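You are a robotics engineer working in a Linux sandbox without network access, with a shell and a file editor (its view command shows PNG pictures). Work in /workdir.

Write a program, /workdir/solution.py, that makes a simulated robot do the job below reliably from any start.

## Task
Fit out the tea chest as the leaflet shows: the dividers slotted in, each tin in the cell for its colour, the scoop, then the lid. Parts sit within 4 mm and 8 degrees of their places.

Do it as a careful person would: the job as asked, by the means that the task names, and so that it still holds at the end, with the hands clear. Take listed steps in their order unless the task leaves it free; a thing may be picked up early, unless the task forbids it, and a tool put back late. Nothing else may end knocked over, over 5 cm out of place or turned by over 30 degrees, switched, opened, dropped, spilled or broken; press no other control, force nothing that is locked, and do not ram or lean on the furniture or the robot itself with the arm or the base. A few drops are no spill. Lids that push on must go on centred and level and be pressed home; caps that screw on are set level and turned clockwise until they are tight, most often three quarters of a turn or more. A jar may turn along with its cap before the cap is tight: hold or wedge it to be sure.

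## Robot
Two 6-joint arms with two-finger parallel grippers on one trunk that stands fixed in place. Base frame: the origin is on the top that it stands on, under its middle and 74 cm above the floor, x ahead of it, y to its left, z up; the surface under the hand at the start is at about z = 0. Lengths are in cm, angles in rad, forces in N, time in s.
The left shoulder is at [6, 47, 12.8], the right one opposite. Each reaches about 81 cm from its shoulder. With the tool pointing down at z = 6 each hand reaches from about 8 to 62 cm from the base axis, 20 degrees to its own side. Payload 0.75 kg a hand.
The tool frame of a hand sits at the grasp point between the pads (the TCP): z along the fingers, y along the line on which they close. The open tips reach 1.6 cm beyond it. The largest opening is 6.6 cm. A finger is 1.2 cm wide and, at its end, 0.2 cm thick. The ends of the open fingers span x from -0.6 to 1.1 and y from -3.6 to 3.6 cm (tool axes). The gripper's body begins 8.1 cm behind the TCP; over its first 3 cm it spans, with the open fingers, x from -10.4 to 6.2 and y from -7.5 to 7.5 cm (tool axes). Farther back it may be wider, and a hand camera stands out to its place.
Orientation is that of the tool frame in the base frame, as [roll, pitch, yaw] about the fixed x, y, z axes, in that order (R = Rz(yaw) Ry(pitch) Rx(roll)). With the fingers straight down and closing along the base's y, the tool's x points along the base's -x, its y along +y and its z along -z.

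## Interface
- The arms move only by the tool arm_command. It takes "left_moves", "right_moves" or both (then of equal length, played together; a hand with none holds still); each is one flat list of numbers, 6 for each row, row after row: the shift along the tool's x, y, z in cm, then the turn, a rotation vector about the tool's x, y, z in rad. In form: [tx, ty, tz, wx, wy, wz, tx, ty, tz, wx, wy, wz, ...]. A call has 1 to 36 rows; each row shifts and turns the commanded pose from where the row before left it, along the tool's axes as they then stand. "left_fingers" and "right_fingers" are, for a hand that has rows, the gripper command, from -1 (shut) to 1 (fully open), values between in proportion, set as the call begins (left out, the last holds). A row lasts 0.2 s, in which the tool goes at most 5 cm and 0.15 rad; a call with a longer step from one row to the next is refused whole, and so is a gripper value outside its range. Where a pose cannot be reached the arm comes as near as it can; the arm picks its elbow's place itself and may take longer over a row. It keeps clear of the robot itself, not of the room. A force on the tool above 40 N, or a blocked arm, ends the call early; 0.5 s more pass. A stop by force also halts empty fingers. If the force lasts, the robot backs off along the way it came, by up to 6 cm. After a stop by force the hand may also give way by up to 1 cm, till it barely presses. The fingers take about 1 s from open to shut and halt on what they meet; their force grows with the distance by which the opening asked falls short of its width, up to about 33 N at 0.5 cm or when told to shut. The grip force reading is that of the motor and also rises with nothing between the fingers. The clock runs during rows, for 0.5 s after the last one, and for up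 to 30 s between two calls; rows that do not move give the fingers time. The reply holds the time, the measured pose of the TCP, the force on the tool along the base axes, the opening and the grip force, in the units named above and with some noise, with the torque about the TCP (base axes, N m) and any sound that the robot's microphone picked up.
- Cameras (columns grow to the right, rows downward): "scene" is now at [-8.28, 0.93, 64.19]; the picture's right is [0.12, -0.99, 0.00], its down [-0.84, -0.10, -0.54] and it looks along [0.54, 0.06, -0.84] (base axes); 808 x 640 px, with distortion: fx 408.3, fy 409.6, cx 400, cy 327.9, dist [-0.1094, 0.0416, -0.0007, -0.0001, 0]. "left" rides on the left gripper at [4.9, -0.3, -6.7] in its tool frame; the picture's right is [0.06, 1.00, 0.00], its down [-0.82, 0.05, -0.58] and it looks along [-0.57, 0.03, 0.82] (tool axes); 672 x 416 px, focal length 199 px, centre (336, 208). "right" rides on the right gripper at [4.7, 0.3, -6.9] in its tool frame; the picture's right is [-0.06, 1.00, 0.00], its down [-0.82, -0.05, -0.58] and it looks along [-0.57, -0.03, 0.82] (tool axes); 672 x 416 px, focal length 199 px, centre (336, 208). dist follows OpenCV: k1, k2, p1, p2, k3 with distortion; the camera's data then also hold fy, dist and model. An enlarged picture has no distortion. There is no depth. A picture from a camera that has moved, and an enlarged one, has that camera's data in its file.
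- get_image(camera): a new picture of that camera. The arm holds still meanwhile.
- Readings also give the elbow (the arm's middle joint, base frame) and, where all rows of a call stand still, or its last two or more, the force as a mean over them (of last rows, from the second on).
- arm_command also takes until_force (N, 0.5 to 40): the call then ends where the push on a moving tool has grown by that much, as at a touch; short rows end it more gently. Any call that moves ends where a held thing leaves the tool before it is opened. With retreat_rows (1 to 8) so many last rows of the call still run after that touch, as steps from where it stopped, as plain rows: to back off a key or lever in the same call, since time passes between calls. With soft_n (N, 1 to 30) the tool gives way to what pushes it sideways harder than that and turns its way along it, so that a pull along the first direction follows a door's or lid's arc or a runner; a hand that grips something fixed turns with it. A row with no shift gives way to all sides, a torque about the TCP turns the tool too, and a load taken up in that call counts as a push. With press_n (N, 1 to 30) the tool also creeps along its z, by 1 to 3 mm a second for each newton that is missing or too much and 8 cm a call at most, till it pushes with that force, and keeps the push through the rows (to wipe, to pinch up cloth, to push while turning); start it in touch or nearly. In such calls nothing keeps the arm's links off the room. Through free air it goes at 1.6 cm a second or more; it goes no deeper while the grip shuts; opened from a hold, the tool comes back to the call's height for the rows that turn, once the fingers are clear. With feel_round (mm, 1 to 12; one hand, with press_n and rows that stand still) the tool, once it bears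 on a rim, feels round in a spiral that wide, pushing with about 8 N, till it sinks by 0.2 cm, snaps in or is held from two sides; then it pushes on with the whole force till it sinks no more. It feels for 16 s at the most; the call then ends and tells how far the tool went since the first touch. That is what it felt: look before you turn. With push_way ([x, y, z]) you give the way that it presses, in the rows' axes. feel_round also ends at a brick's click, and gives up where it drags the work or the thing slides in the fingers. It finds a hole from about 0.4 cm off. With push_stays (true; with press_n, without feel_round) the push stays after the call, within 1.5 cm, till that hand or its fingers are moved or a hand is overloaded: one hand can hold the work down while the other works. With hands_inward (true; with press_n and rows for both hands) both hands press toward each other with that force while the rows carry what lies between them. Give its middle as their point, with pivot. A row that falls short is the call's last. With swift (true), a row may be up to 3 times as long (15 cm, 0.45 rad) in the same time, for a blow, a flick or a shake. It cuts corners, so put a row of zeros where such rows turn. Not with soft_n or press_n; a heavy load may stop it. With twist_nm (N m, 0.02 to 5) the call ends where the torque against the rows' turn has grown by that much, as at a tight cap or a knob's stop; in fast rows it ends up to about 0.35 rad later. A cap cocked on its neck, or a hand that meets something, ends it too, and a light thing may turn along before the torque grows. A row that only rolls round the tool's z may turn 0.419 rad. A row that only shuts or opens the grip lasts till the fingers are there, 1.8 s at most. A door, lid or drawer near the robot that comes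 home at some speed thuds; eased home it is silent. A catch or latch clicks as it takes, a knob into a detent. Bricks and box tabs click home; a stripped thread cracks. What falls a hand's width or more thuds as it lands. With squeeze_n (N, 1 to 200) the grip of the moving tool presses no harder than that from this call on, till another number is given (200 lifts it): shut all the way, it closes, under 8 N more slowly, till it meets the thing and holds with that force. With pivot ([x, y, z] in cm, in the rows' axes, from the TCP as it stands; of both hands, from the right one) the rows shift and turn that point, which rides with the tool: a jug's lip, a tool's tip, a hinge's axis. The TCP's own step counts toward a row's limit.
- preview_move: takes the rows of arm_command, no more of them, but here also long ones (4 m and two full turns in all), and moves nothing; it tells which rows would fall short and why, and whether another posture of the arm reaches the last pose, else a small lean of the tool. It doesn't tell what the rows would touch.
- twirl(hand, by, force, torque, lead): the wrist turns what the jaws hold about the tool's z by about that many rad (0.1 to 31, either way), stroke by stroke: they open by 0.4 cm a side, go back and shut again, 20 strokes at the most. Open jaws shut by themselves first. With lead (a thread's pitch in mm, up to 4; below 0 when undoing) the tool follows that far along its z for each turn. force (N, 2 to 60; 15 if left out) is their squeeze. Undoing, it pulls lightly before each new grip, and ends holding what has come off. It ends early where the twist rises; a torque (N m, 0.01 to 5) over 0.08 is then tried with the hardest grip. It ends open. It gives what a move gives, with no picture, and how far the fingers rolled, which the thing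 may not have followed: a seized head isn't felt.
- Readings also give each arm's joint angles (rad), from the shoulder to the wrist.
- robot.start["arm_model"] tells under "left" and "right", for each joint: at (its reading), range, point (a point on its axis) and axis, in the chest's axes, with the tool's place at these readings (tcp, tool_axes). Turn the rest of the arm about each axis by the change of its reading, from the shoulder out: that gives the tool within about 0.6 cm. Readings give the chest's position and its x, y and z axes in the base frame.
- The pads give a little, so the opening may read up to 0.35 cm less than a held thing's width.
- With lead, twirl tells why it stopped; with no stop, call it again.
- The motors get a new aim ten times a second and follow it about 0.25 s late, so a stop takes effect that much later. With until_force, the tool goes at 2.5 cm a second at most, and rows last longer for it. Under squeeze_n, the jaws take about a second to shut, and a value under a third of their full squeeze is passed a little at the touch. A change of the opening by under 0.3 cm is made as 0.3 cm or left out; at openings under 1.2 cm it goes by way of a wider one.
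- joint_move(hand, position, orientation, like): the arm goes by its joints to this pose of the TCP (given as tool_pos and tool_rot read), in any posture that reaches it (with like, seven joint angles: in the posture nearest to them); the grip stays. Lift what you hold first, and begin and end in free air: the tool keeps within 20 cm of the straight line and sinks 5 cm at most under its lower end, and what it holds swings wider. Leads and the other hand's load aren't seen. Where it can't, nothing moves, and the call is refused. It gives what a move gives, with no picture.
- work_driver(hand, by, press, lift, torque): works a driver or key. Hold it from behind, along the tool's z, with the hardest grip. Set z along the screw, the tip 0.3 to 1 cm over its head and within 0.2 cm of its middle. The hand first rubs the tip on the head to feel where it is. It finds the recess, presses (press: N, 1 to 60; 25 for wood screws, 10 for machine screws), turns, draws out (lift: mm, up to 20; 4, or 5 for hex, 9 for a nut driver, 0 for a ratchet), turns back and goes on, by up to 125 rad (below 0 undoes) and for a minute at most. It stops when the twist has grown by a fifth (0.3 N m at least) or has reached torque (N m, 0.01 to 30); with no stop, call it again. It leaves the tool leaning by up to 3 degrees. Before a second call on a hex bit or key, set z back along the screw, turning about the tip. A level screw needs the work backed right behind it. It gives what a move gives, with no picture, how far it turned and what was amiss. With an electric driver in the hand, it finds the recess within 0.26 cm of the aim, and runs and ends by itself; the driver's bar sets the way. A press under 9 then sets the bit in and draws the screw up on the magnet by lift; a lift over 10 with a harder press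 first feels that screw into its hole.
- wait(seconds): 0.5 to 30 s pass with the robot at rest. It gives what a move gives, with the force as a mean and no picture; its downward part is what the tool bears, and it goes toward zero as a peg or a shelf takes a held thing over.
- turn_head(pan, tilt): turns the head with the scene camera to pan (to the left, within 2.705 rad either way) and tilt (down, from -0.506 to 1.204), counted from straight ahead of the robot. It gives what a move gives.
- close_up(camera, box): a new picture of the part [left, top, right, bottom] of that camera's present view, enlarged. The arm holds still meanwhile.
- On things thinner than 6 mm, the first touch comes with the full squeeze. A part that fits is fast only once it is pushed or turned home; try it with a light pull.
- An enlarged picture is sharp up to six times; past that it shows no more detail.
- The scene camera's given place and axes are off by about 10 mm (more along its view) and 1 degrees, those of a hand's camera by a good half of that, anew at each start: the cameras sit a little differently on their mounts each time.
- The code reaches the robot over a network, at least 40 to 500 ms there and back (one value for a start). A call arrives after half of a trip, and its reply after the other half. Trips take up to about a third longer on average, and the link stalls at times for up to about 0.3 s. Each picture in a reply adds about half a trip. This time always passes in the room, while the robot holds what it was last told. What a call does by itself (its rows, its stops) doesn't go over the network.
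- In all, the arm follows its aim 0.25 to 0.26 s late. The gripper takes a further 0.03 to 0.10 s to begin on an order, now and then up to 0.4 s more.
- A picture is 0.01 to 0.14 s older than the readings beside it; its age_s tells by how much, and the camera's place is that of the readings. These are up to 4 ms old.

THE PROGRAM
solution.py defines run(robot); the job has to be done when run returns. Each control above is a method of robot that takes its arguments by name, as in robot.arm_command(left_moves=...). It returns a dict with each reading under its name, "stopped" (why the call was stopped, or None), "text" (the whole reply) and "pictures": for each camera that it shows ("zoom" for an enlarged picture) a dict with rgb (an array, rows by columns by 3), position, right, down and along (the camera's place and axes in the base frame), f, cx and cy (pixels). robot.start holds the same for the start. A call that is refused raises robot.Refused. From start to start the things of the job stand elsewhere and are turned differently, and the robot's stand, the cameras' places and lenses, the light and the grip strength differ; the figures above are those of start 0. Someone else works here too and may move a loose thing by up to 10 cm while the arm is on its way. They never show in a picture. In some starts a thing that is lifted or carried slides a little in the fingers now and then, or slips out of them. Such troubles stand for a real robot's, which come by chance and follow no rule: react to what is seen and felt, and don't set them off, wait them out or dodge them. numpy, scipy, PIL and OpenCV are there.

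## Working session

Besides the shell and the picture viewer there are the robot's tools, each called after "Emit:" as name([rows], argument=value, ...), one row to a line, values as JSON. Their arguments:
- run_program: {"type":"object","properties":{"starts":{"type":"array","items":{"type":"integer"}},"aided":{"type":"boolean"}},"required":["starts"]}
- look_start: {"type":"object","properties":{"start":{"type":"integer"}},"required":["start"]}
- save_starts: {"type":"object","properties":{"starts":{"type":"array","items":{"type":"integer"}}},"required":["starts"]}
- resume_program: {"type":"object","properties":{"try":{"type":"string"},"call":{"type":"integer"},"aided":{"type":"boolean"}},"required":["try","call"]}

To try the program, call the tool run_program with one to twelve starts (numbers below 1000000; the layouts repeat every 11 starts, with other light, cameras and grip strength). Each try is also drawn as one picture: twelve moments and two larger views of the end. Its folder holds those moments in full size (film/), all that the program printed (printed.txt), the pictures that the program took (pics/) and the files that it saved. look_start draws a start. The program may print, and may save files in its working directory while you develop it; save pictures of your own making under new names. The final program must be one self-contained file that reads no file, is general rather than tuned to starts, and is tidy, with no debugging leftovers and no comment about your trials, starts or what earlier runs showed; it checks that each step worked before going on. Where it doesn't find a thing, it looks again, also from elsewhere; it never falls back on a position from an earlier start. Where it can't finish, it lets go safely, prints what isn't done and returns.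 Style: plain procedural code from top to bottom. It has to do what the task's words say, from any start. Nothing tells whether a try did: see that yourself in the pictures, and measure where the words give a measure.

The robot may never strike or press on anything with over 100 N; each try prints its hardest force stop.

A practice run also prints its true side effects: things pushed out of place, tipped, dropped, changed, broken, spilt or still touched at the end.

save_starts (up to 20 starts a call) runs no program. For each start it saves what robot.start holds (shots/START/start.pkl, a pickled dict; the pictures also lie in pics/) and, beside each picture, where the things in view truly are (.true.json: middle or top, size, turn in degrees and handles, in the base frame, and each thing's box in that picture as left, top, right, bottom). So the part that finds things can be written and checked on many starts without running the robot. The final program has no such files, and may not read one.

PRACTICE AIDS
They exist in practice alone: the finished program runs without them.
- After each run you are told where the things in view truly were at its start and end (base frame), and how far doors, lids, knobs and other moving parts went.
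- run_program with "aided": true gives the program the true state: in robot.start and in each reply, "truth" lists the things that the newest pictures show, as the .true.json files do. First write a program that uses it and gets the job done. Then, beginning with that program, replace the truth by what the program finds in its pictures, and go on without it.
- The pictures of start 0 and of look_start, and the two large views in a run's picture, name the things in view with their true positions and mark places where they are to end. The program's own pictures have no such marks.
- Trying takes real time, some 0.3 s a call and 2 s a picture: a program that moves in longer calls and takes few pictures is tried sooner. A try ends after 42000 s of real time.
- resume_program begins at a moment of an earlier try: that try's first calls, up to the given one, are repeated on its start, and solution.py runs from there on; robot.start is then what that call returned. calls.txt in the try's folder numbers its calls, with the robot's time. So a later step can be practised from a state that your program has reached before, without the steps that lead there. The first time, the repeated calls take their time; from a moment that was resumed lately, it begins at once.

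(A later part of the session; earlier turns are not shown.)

View /workdir/pics/m0.png

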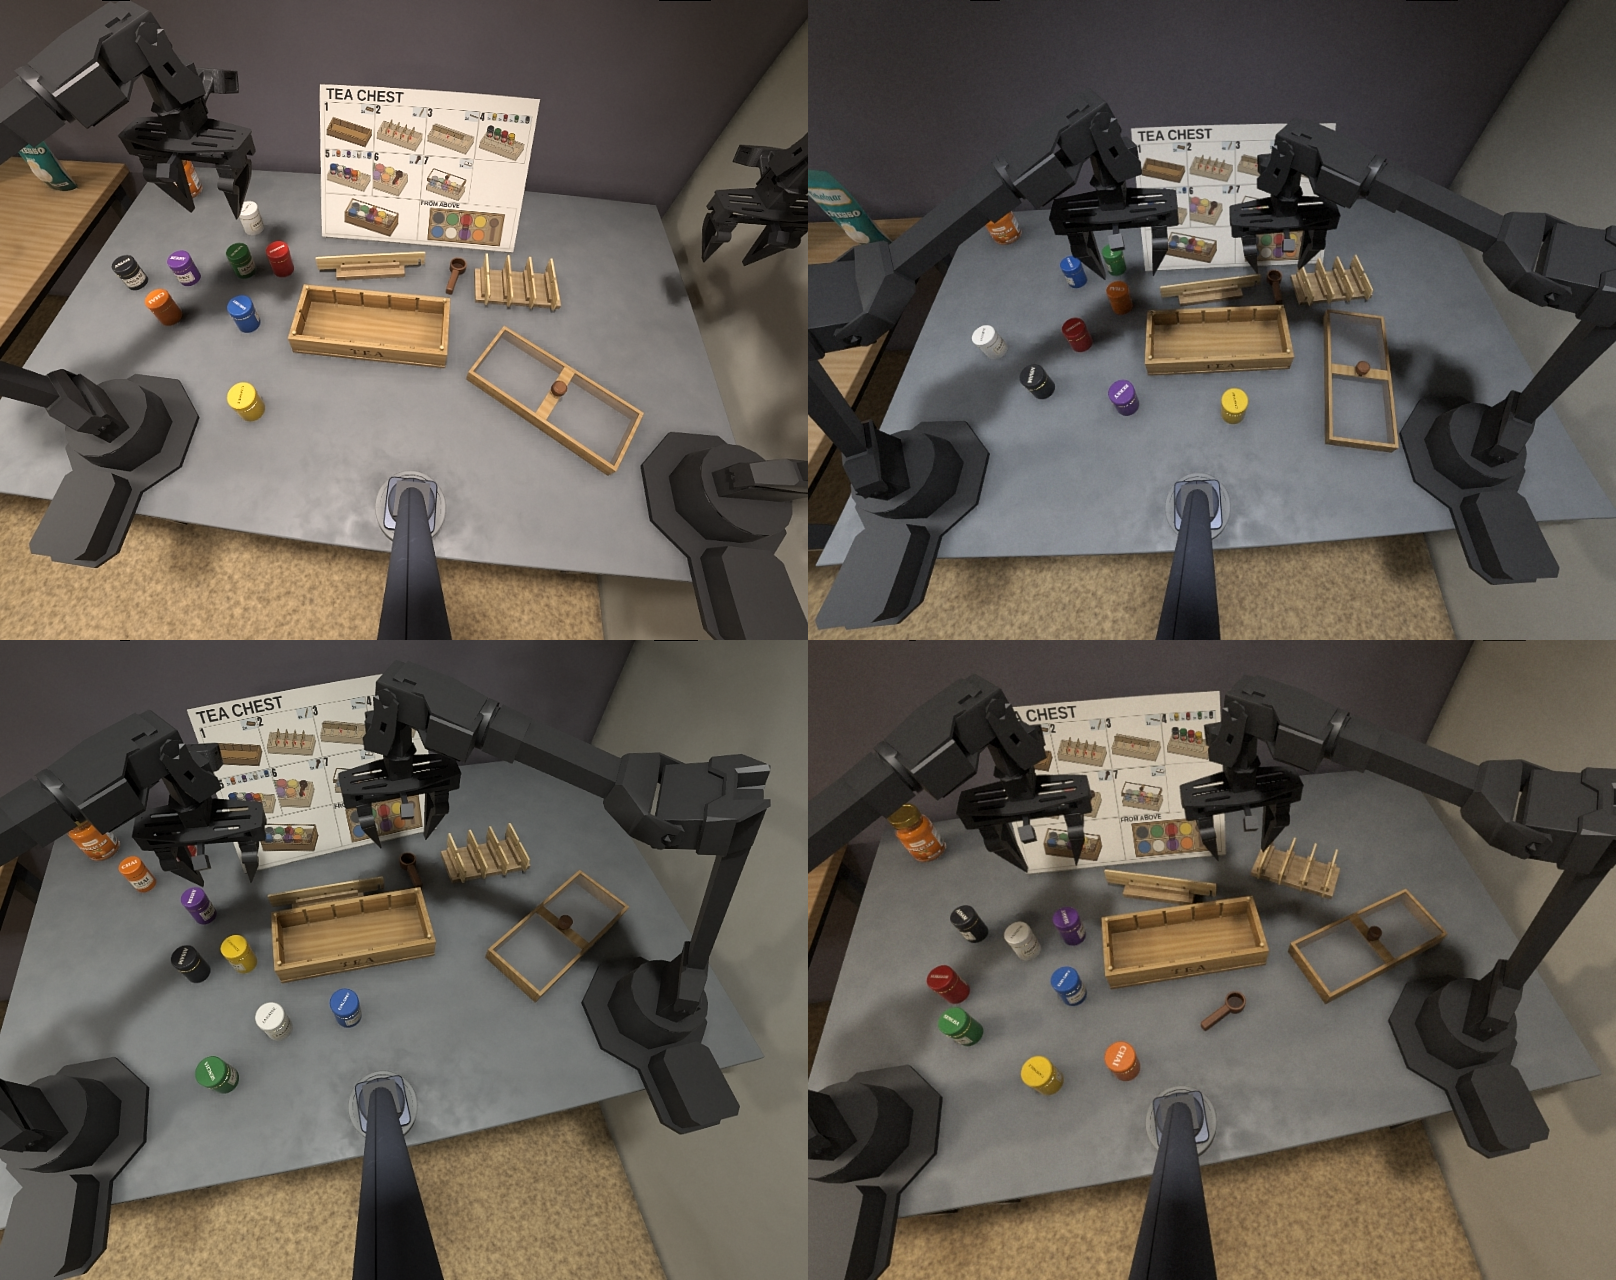

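View /workdir/pics/m1.png

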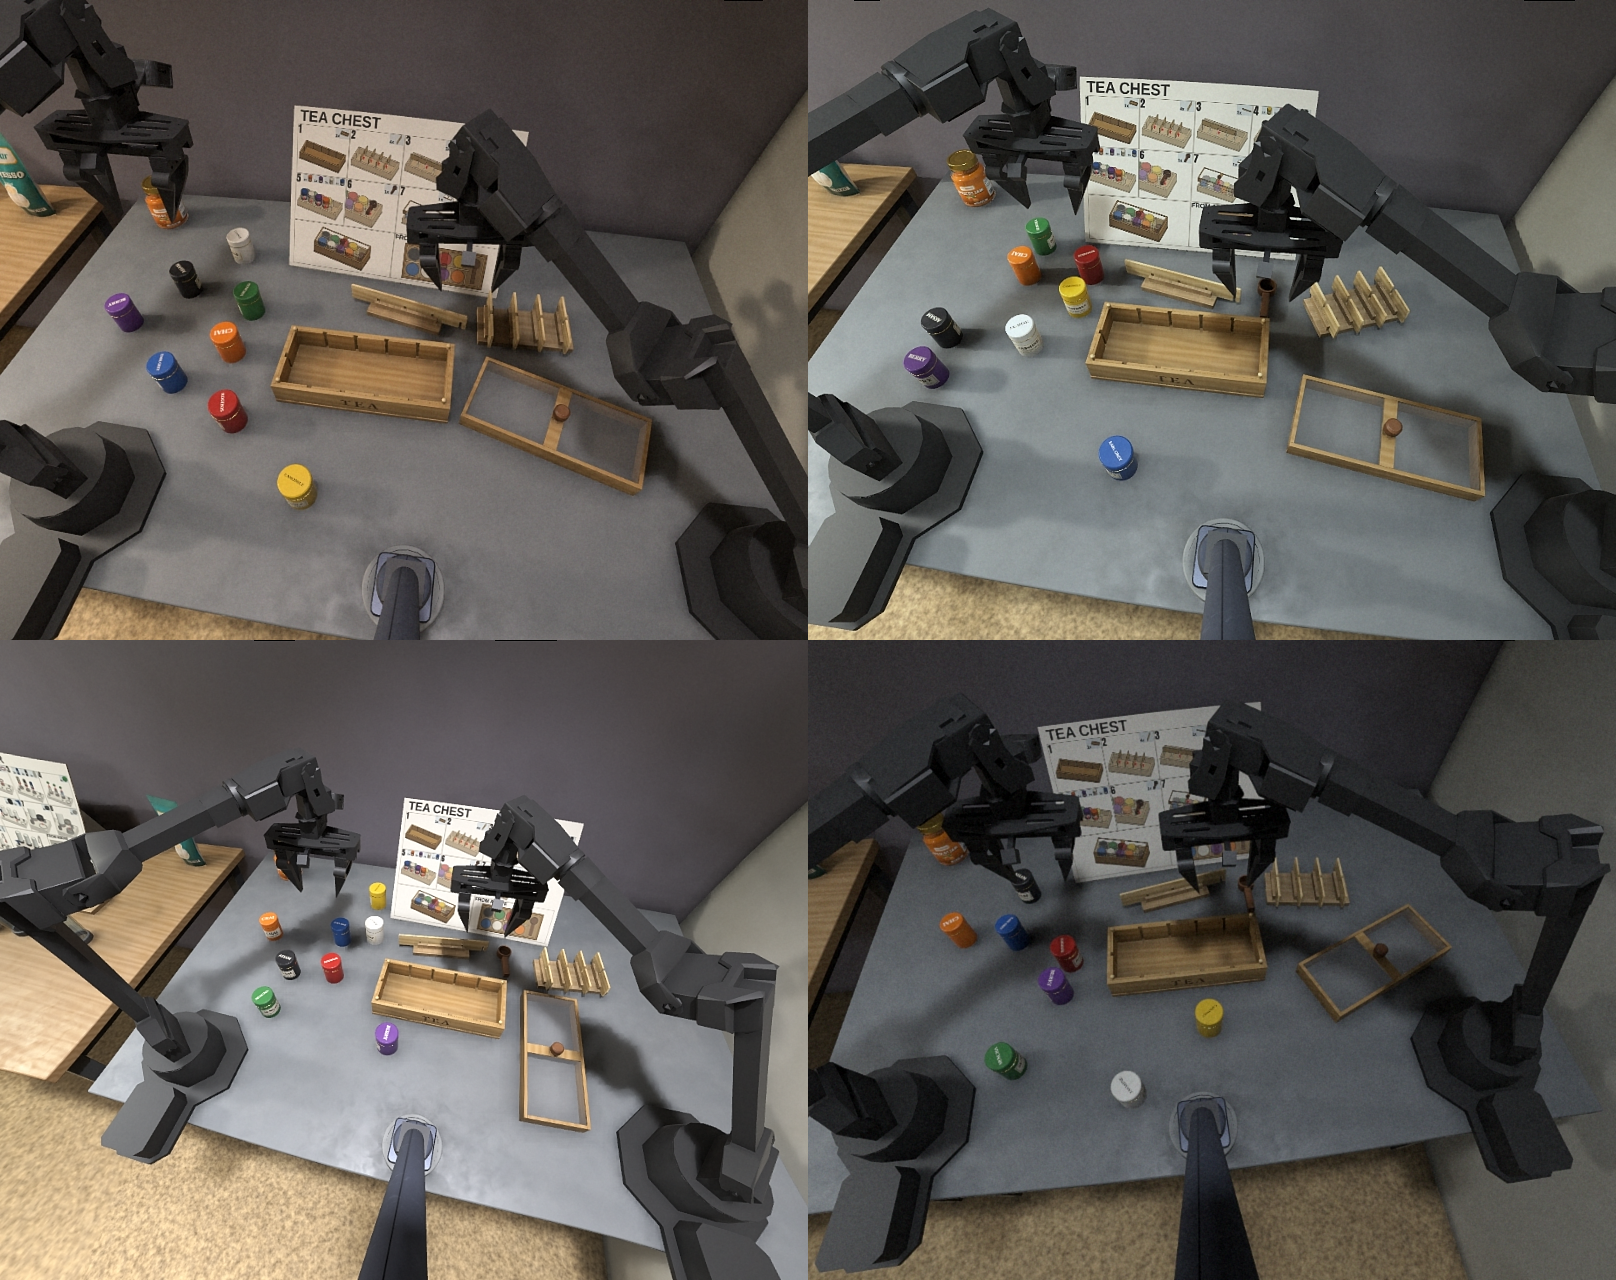

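View /workdir/pics/m2.png

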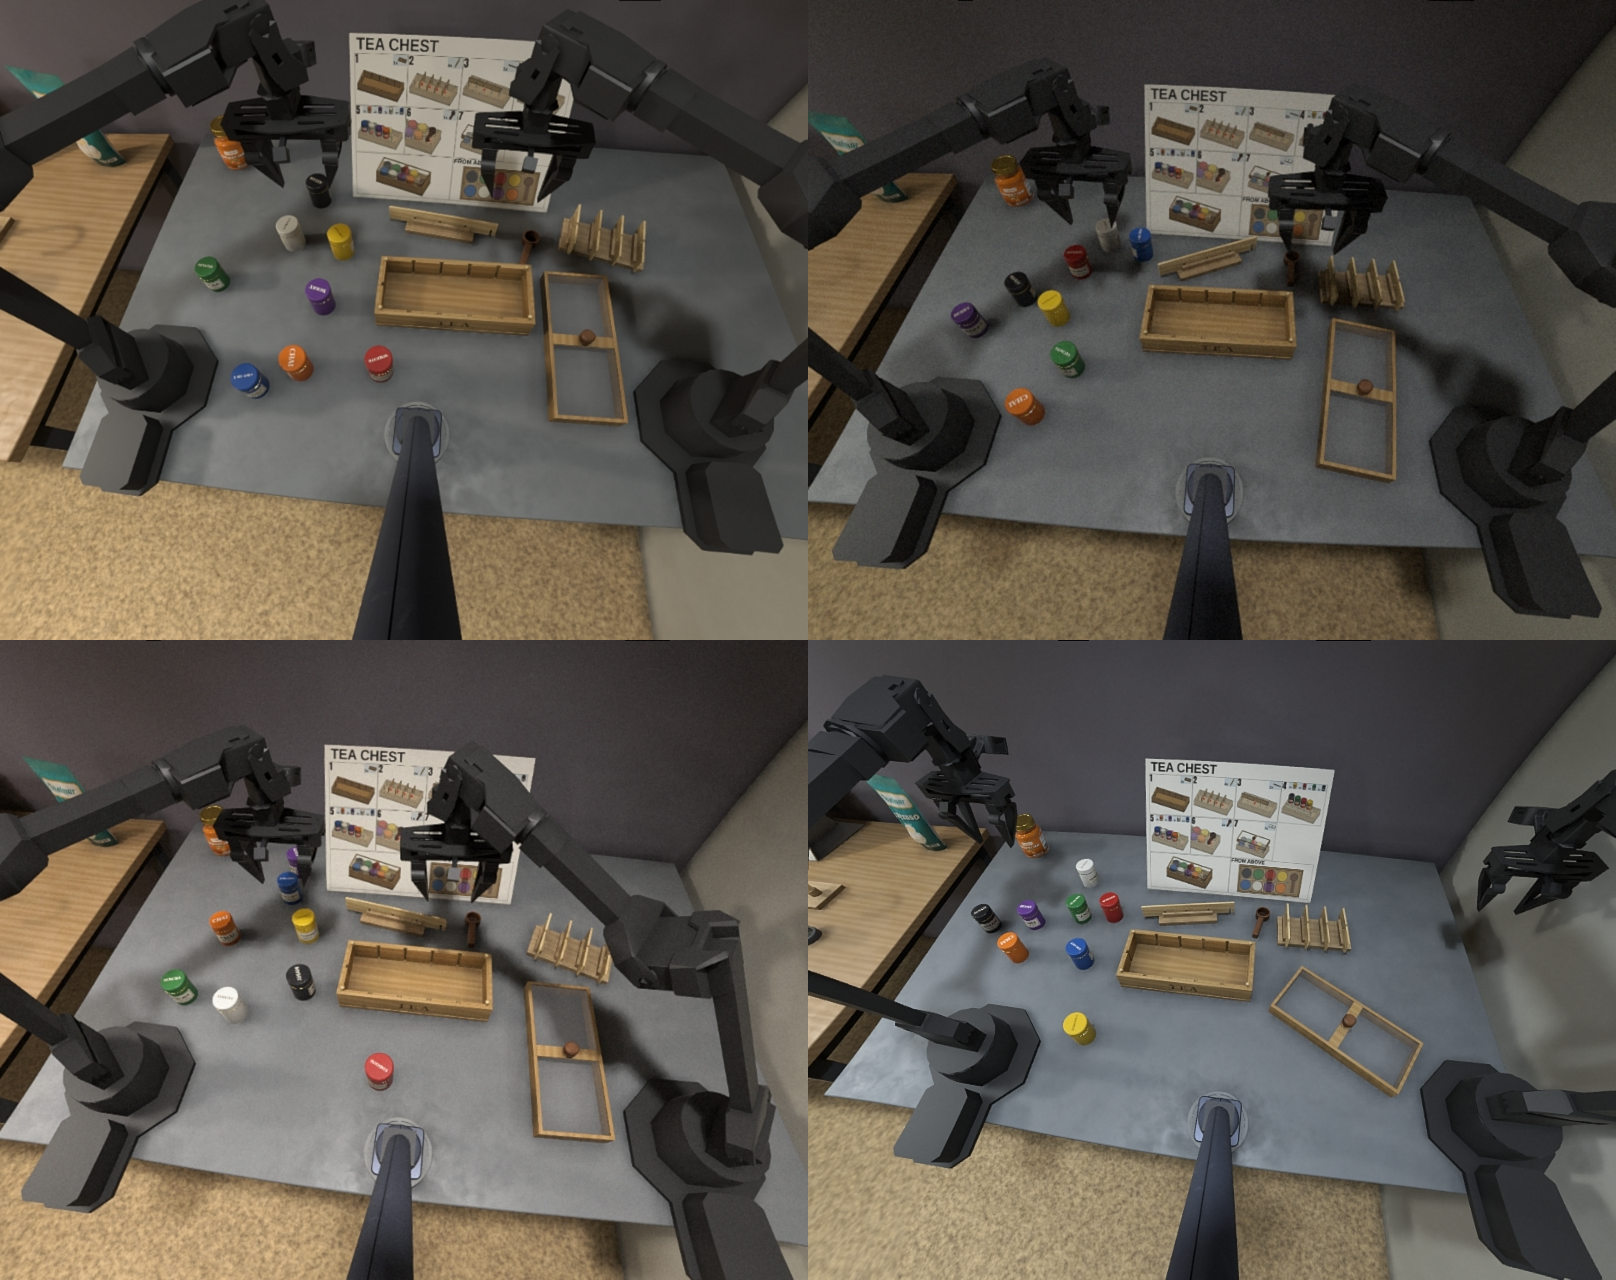

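```bash
cd /workdir; cat > solution.py <<'EOF'
import numpy as np
def run(robot):
    print(robot.start.get('truth'))
    print([m for m in dir(robot) if not m.startswith('_')])
    for box in ([310,80,545,260],[320,98,430,185],[425,105,535,195],[320,145,430,235],[410,170,520,255],[280,245,460,380],[440,245,570,320],[460,320,650,480],[215,235,305,340]):
        r=robot.close_up(camera='scene',box=box)
        print(r['text'])
        p=r['pictures']['zoom']
        print({k:(v if k!='rgb' else v.shape) for k,v in p.items()})
EOF
```

```text
(no output)
```

Emit:
run_program(starts=[0], aided=true)

```text
start 0: the program ran to its end; ended at 2 s after 9 calls; force stops 0; side effects: none; picture: runs/003_start0/film.png
truly, at the start (base frame, cm): short divider middle [43.8, -10.9, 2.9], turned 2.0 degrees; short divider middle [43.9, -15.3, 2.9], turned 2.0 degrees; short divider middle [44.0, -19.7, 2.9], turned 2.0 degrees; short divider middle [44.1, -24.1, 2.9], turned 2.0 degrees; long divider middle [45.6, 12.5, 2.9], turned -79.0 degrees; black tea tin middle [36.9, 61.3, 3.1], turned -42.0 degrees; green tea tin middle [42.4, 38.8, 3.1], turned -24.0 degrees; red tea tin middle [43.7, 30.9, 3.1], turned 131.0 degrees; yellow tea tin middle [12.9, 28.2, 3.1], turned -177.0 degrees; blue tea tin middle [29.7, 34.0, 3.1], turned 61.0 degrees; white tea tin middle [54.8, 40.9, 3.1], turned -14.0 degrees; purple tea tin middle [39.2, 50.1, 3.1], turned -91.0 degrees; orange tea tin middle [29.4, 50.2, 3.1], turned 143.0 degrees; tea scoop middle [45.3, -4.8, 1.0], turned -103.0 degrees; chest lid middle [20.5, -22.6, 2.7], turned -122.0 degrees; tea chest middle [30.5, 10.0, 3.0], turned -90.0 degrees
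truly, at the end (base frame, cm): short divider middle [43.8, -10.9, 2.9], turned 2.0 degrees; short divider middle [43.9, -15.3, 2.9], turned 2.0 degrees; short divider middle [44.0, -19.7, 2.9], turned 2.0 degrees; short divider middle [44.1, -24.1, 2.9], turned 2.0 degrees; long divider middle [45.6, 12.5, 2.9], turned -79.0 degrees; black tea tin middle [36.9, 61.3, 3.1], turned -42.0 degrees; green tea tin middle [42.4, 38.8, 3.1], turned -24.0 degrees; red tea tin middle [43.7, 30.9, 3.1], turned 131.0 degrees; yellow tea tin middle [12.9, 28.2, 3.1], turned -177.0 degrees; blue tea tin middle [29.7, 34.0, 3.1], turned 61.0 degrees; white tea tin middle [54.8, 40.9, 3.1], turned -14.0 degrees; purple tea tin middle [39.2, 50.1, 3.1], turned -91.0 degrees; orange tea tin middle [29.4, 50.2, 3.1], turned 143.0 degrees; tea scoop middle [45.3, -4.8, 1.0], turned -103.0 degrees; chest lid middle [20.5, -22.6, 2.7], turned -122.0 degrees; tea chest middle [30.5, 10.0, 3.0], turned -90.0 degrees
64 , -0.8423]), 'f': 1342.4, 'cx': 308.0, 'cy': 857.8, 'age_s': 0.038, 'rgb': (641, 808, 3)}
6.90 times; it has an f, cx and cy of its own
{'position': array([-8.29,  0.93, 64.19]), 'right': array([ 0.1188, -0.9929,  0.    ]), 'down': array([-0.8364, -0.1   , -0.539 ]), 'along': array([ 0.5352,  0.064 , -0.8423]), 'f': 2816.0, 'cx': 582.8, 'cy': 1636.1, 'age_s': 0.029, 'rgb': (641, 808, 3)}
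6.60 times; it has an f, cx and cy of its own
{'position': array([-8.28,  0.93, 64.19]), 'right': array([ 0.1188, -0.9929,  0.    ]), 'down': array([-0.8364, -0.1   , -0.539 ]), 'along': array([ 0.5352,  0.064 , -0.8423]), 'f': 2696.3, 'cx': -143.7, 'cy': 1526.0, 'age_s': 0.053, 'rgb': (641, 808, 3)}
6.85 times; it has an f, cx and cy of its own
{'position': array([-8.28,  0.93, 64.19]), 'right': array([ 0.1188, -0.9929,  0.    ]), 'down': array([-0.8364, -0.1   , -0.539 ]), 'along': array([ 0.5352,  0.064 , -0.8423]), 'f': 2794.9, 'cx': 579.4, 'cy': 1278.3, 'age_s': 0.033, 'rgb': (641, 808, 3)}
7.16 times; it has an f, cx and cy of its own
{'position': array([-8.28,  0.93, 64.19]), 'right': array([ 0.1188, -0.9929,  0.    ]), 'down': array([-0.8364, -0.1   , -0.539 ]), 'along': array([ 0.5352,  0.064 , -0.8423]), 'f': 2921.9, 'cx': -71.8, 'cy': 1158.0, 'age_s': 0.024, 'rgb': (641, 808, 3)}
4.44 times; it has an f, cx and cy of its own
{'position': array([-8.28,  0.93, 64.19]), 'right': array([ 0.1188, -0.9929,  0.    ]), 'down': array([-0.8364, -0.1   , -0.539 ]), 'along': array([ 0.5352,  0.064 , -0.8423]), 'f': 1812.5, 'cx': 539.8, 'cy': 389.7, 'age_s': 0.048, 'rgb': (641, 808, 3)}
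6.04 times; it has an f, cx and cy of its own
{'position': array([-8.28,  0.93, 64.19]), 'right': array([ 0.1188, -0.9929,  0.    ]), 'down': array([-0.8364, -0.1   , -0.539 ]), 'along': array([ 0.5352,  0.064 , -0.8423]), 'f': 2465.5, 'cx': -241.9, 'cy': 599.4, 'age_s': 0.028, 'rgb': (641, 808, 3)}
3.82 times; it has an f, cx and cy of its own
{'position': array([-8.28,  0.93, 64.19]), 'right': array([ 0.1188, -0.9929,  0.    ]), 'down': array([-0.8364, -0.1   , -0.539 ]), 'along': array([ 0.5352,  0.064 , -0.8423]), 'f': 1561.3, 'cx': -213.9, 'cy': 30.8, 'age_s': 0.052, 'rgb': (641, 808, 3)}
5.97 times; it has an f, cx and cy of its own
{'position': array([-8.28,  0.93, 64.19]), 'right': array([ 0.1188, -0.9929,  0.    ]), 'down': array([-0.8364, -0.1   , -0.539 ]), 'along': array([ 0.5352,  0.064 , -0.8423]), 'f': 2438.3, 'cx': 1256.2, 'cy': 567.3, 'age_s': 0.043, 'rgb': (641, 808, 3)}
```

```bash
cd /workdir; ls -R runs/003_start0 | head -70; cat runs/003_start0/calls.txt; head -c 4500 runs/003_start0/printed.txt | tail -c 1800
```

```text
runs/003_start0:
calls.txt
film
film.png
pics
printed.txt
solution.py

runs/003_start0/film:
00_0s.png
01_0s.png
02_0s.png
03_0s.png
04_0s.png
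05_0s.png
06_2s.png
07_2s.png
08_2s.png
09_2s.png
10_2s.png
11_2s.png

runs/003_start0/pics:
000_left.json
000_left.png
000_right.json
000_right.png
000_scene.json
000_scene.png
001_zoom.json
001_zoom.png
002_zoom.json
002_zoom.png
003_zoom.json
003_zoom.png
004_zoom.json
004_zoom.png
005_zoom.json
005_zoom.png
006_zoom.json
006_zoom.png
007_zoom.json
007_zoom.png
008_zoom.json
008_zoom.png
009_zoom.json
009_zoom.png
1 0.1 s close_up
2 0.3 s close_up
3 0.5 s close_up
4 0.7 s close_up
5 0.8 s close_up
6 1.0 s close_up
7 1.2 s close_up
8 1.4 s close_up
9 1.6 s close_up
 0.029, 'rgb': (641, 808, 3)}
6.60 times; it has an f, cx and cy of its own
{'position': array([-8.28,  0.93, 64.19]), 'right': array([ 0.1188, -0.9929,  0.    ]), 'down': array([-0.8364, -0.1   , -0.539 ]), 'along': array([ 0.5352,  0.064 , -0.8423]), 'f': 2696.3, 'cx': -143.7, 'cy': 1526.0, 'age_s': 0.053, 'rgb': (641, 808, 3)}
6.85 times; it has an f, cx and cy of its own
{'position': array([-8.28,  0.93, 64.19]), 'right': array([ 0.1188, -0.9929,  0.    ]), 'down': array([-0.8364, -0.1   , -0.539 ]), 'along': array([ 0.5352,  0.064 , -0.8423]), 'f': 2794.9, 'cx': 579.4, 'cy': 1278.3, 'age_s': 0.033, 'rgb': (641, 808, 3)}
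7.16 times; it has an f, cx and cy of its own
{'position': array([-8.28,  0.93, 64.19]), 'right': array([ 0.1188, -0.9929,  0.    ]), 'down': array([-0.8364, -0.1   , -0.539 ]), 'along': array([ 0.5352,  0.064 , -0.8423]), 'f': 2921.9, 'cx': -71.8, 'cy': 1158.0, 'age_s': 0.024, 'rgb': (641, 808, 3)}
4.44 times; it has an f, cx and cy of its own
{'position': array([-8.28,  0.93, 64.19]), 'right': array([ 0.1188, -0.9929,  0.    ]), 'down': array([-0.8364, -0.1   , -0.539 ]), 'along': array([ 0.5352,  0.064 , -0.8423]), 'f': 1812.5, 'cx': 539.8, 'cy': 389.7, 'age_s': 0.048, 'rgb': (641, 808, 3)}
6.04 times; it has an f, cx and cy of its own
{'position': array([-8.28,  0.93, 64.19]), 'right': array([ 0.1188, -0.9929,  0.    ]), 'down': array([-0.8364, -0.1   , -0.539 ]), 'along': array([ 0.5352,  0.064 , -0.8423]), 'f': 2465.5, 'cx': -241.9, 'cy': 599.4, 'age_s': 0.028, 'rgb': (641, 808, 3)}
3.82 times; it has an f, cx and cy of its own
{'position': array([-8.28,  0.93, 64.19]), 'right': array([ 0.1188, -0.9929,  0.    ]), 'down': array([-0.8364, -0.1   , -0.539 ]), 'along': array([ 0.5352,  0.064 , -0.8423]), 'f': 1561.3, 'cx': -213.9, 'cy': 30.8, 'ag
```

```bash
cd /workdir; cat > mont.py <<'EOF'
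import sys
from PIL import Image
def mont(files,out,cols=2,scale=1.0):
    ims=[Image.open(f).convert('RGB') if isinstance(f,str) else Image.fromarray(f) for f in files]
    if scale!=1: ims=[i.resize((int(i.width*scale),int(i.height*scale)),Image.LANCZOS) for i in ims]
    w=max(i.width for i in ims);h=max(i.height for i in ims)
    M=Image.new('RGB',(w*cols,h*((len(ims)+cols-1)//cols)))
    for k,i in enumerate(ims): M.paste(i,(k%cols*w,k//cols*h))
    M.save(out)
if __name__=='__main__':
    mont(sys.argv[4:],sys.argv[1],int(sys.argv[2]),float(sys.argv[3]))
EOF
P=runs/003_start0/pics; python3 mont.py pics/a.png 2 1 $P/002_zoom.png $P/003_zoom.png $P/004_zoom.png $P/005_zoom.png;  python3 mont.py pics/b.png 2 1 $P/006_zoom.png $P/007_zoom.png $P/008_zoom.png $P/009_zoom.png; head -c 3000 runs/003_start0/printed.txt | tail -c 700; grep -a "arm_command" runs/003_start0/printed.txt
```

```text
39 ]), 'along': array([ 0.5352,  0.064 , -0.8423]), 'f': 1342.4, 'cx': 308.0, 'cy': 857.8, 'age_s': 0.038, 'rgb': (641, 808, 3)}
6.90 times; it has an f, cx and cy of its own
{'position': array([-8.29,  0.93, 64.19]), 'right': array([ 0.1188, -0.9929,  0.    ]), 'down': array([-0.8364, -0.1   , -0.539 ]), 'along': array([ 0.5352,  0.064 , -0.8423]), 'f': 2816.0, 'cx': 582.8, 'cy': 1636.1, 'age_s': 0.029, 'rgb': (641, 808, 3)}
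6.60 times; it has an f, cx and cy of its own
{'position': array([-8.28,  0.93, 64.19]), 'right': array([ 0.1188, -0.9929,  0.    ]), 'down': array([-0.8364, -0.1   , -0.539 ]), 'along': array([ 0.5352,  0.064 , -0.8423]), 'f': 2696.3, 'cx': -143.7, 'cy': 1526.0, 'age_s
```

View /workdir/pics/a.png

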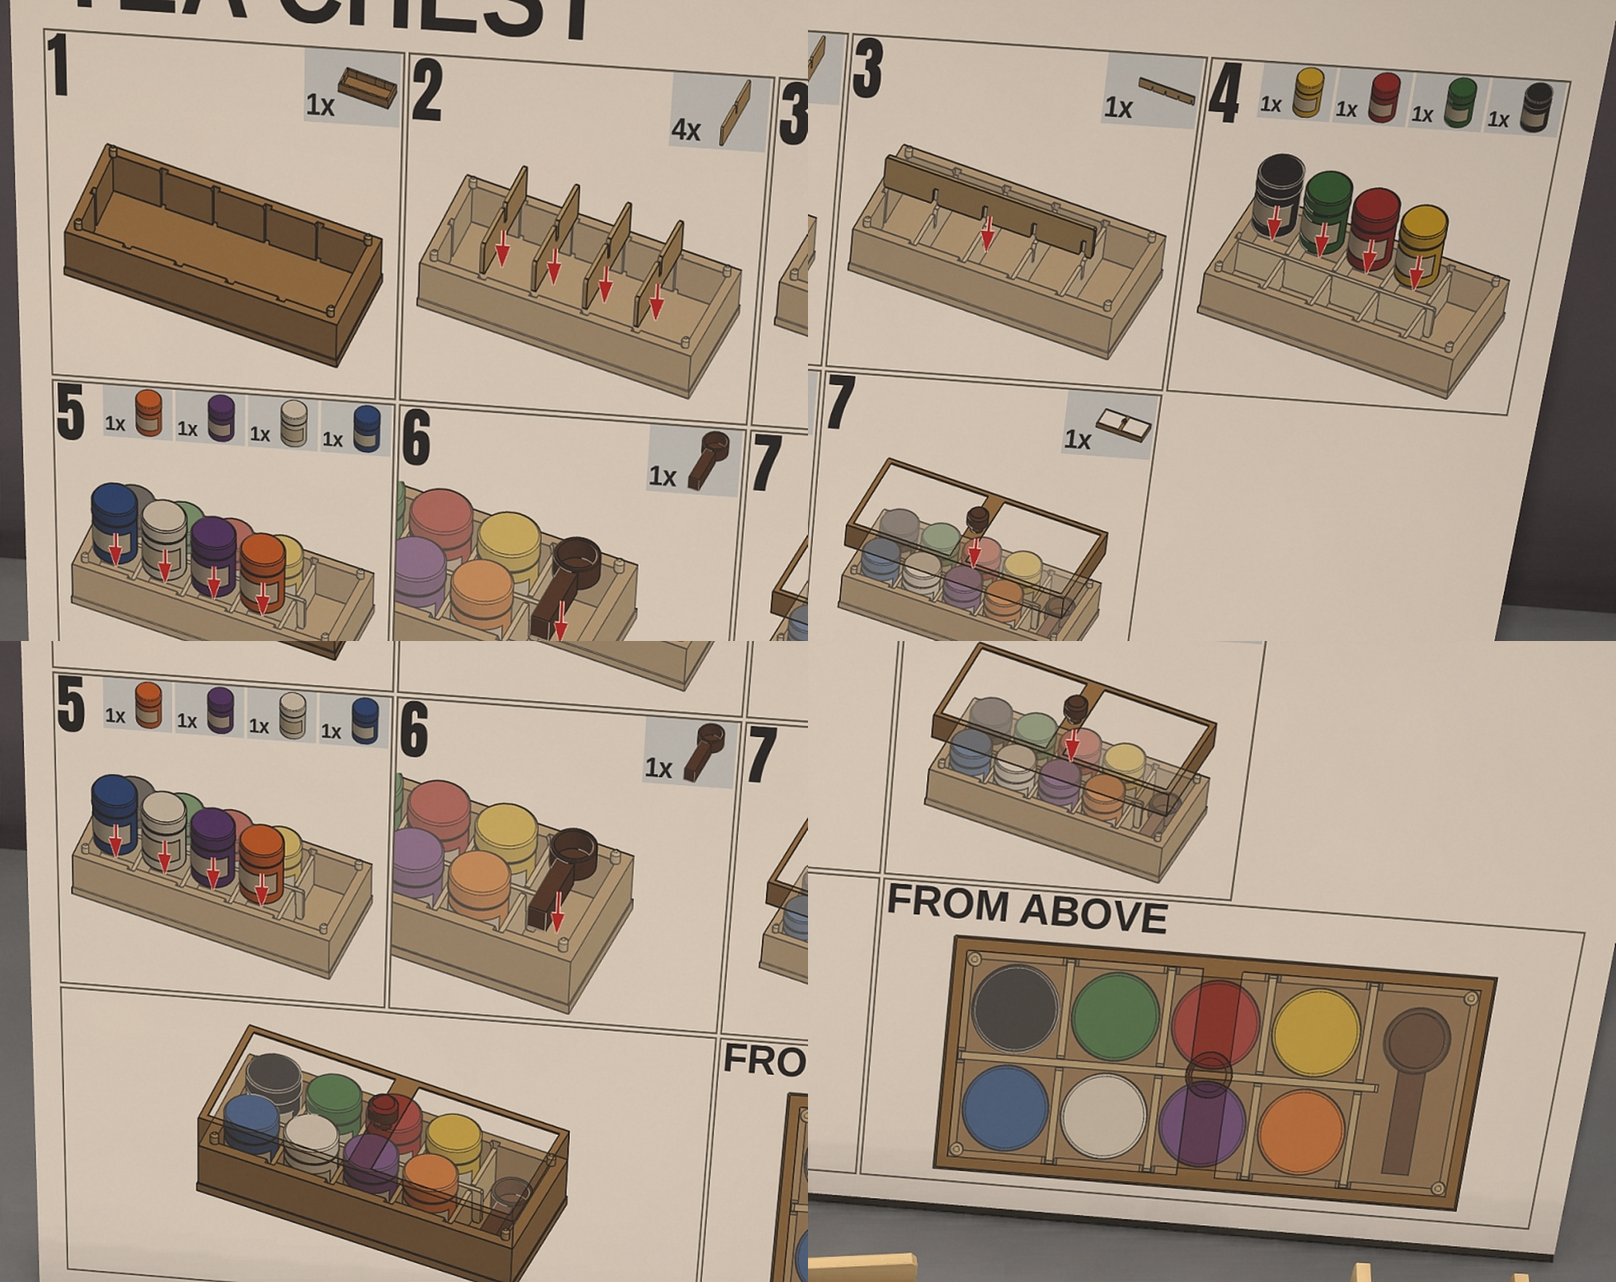

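View /workdir/pics/b.png

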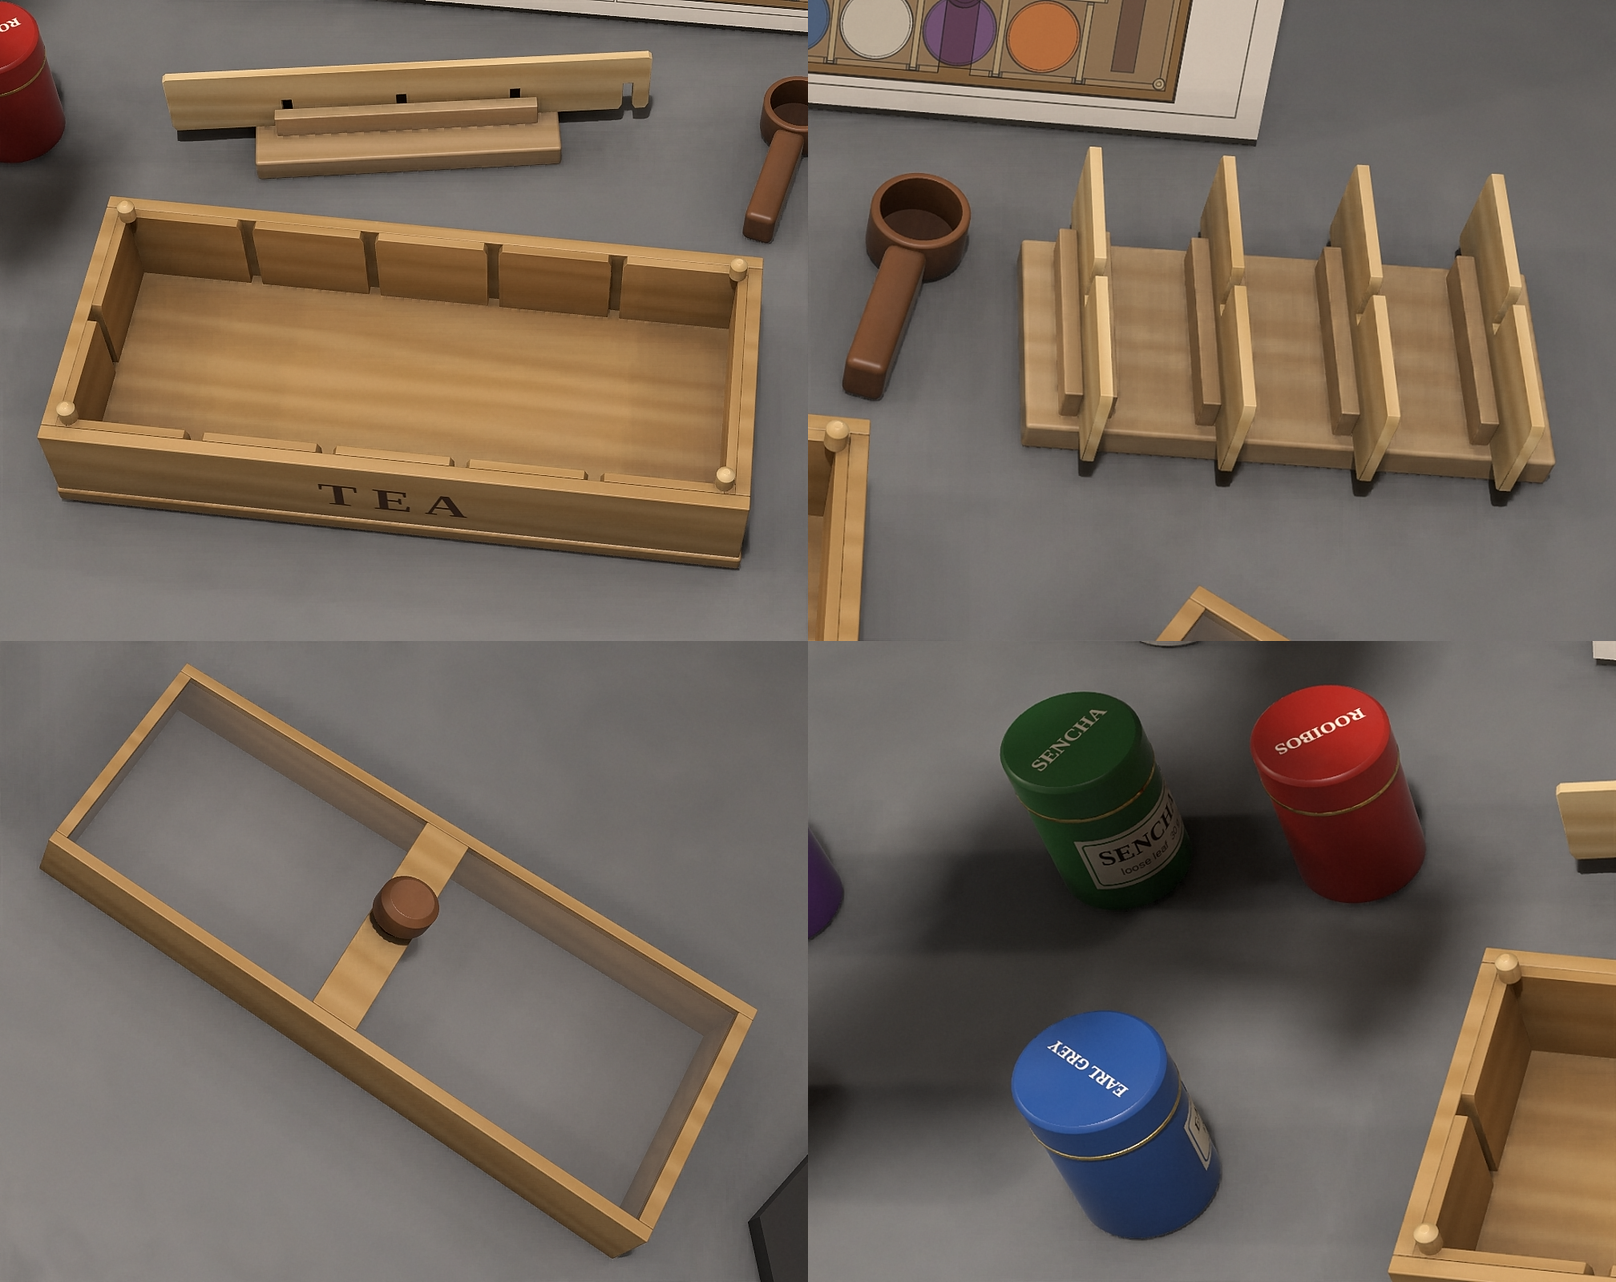

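View /workdir/runs/003_start0/film.png

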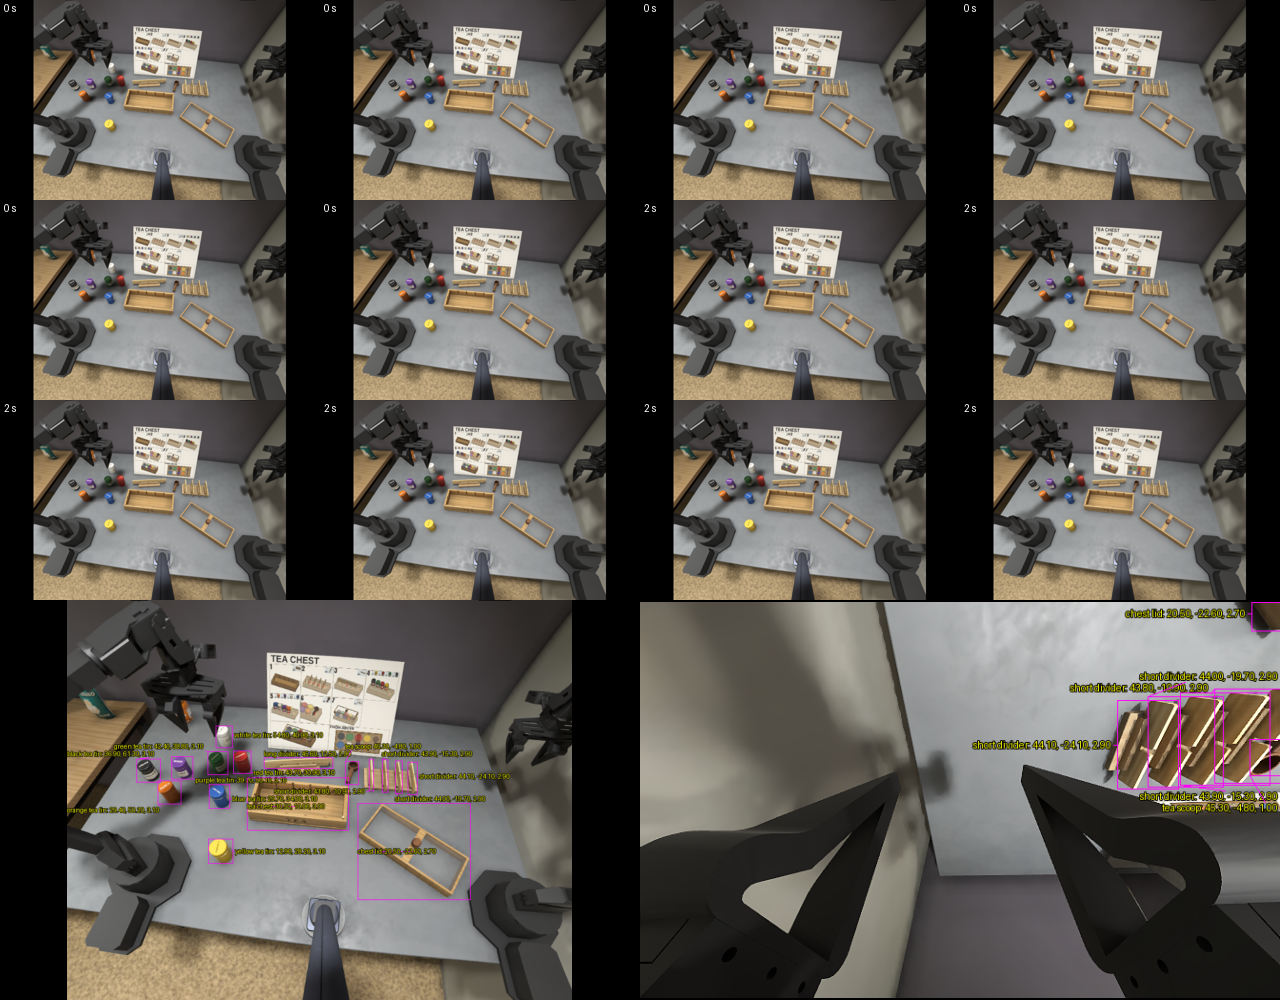

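```bash
cd /workdir
cat > solution.py <<'EOF'
import numpy as np, pickle, time
from scipy.spatial.transform import Rotation as Ro
def pose(r,h):
    T=np.eye(4);T[:3,:3]=Ro.from_euler('xyz',r[h+'_tool_rot']).as_matrix();T[:3,3]=r[h+'_tool_pos'];return T
def rows(A,B,step=2.5,turn=0.12):
    d=B[:3,3]-A[:3,3];w=Ro.from_matrix(A[:3,:3].T@B[:3,:3]).as_rotvec()
    n=int(max(1,np.ceil(np.linalg.norm(d)/step),np.ceil(np.linalg.norm(w)/turn)))
    out=[];R=A[:3,:3]
    for i in range(n):
        out+=list(R.T@d/n)+list(w/n);R=R@Ro.from_rotvec(w/n).as_matrix()
    return [float(v) for v in out]
def run(robot):
    r=robot.start;h='left';C=pose(r,h)
    def go(B,tag,extra=0,**k):
        nonlocal C,r
        t=time.time()
        r=robot.arm_command(**{h+'_moves':rows(C,B)+[0]*6*extra},**k);C=B.copy()
        M=pose(r,h)
        print(tag,'t',r['time_s'],'cmd',C[:3,3].round(2),'err',(M[:3,3]-C[:3,3]).round(2),np.degrees(Ro.from_matrix(M[:3,:3]@C[:3,:3].T).as_rotvec()).round(2),r[h+'_wrist_force'],r['stopped'],list(r.get('pictures',{})),round(time.time()-t,2))
    B=np.eye(4);B[:3,:3]=np.diag([-1,1,-1]);B[:3,3]=[30.5,15,14]
    go(B,'first');print(r['text']);print(r.keys())
    for i in range(3): go(B,'still',2)
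    for ax in range(3):
        for s in [1]*6+[-1]*8+[1]*2:
            B[ax,3]+=0.1*s;go(B,'ax%d'%ax)
    for ax in range(3):
        for s in [1,-1,-1,1]:
            B[ax,3]+=2*s;go(B,'big%d'%ax)
    p=robot.preview_move(left_moves=[0,-30,0,0,0,0]);print(p)
    t=time.time();g=robot.get_image(camera='left');print(g['text'],g.keys(),time.time()-t)
    t=time.time();g=robot.close_up(camera='left',box=[168,0,504,208]);print(g['text'],g.keys(),time.time()-t)
    g=robot.wait(seconds=1);print(g['text'])
EOF
```

```text
(no output)
```

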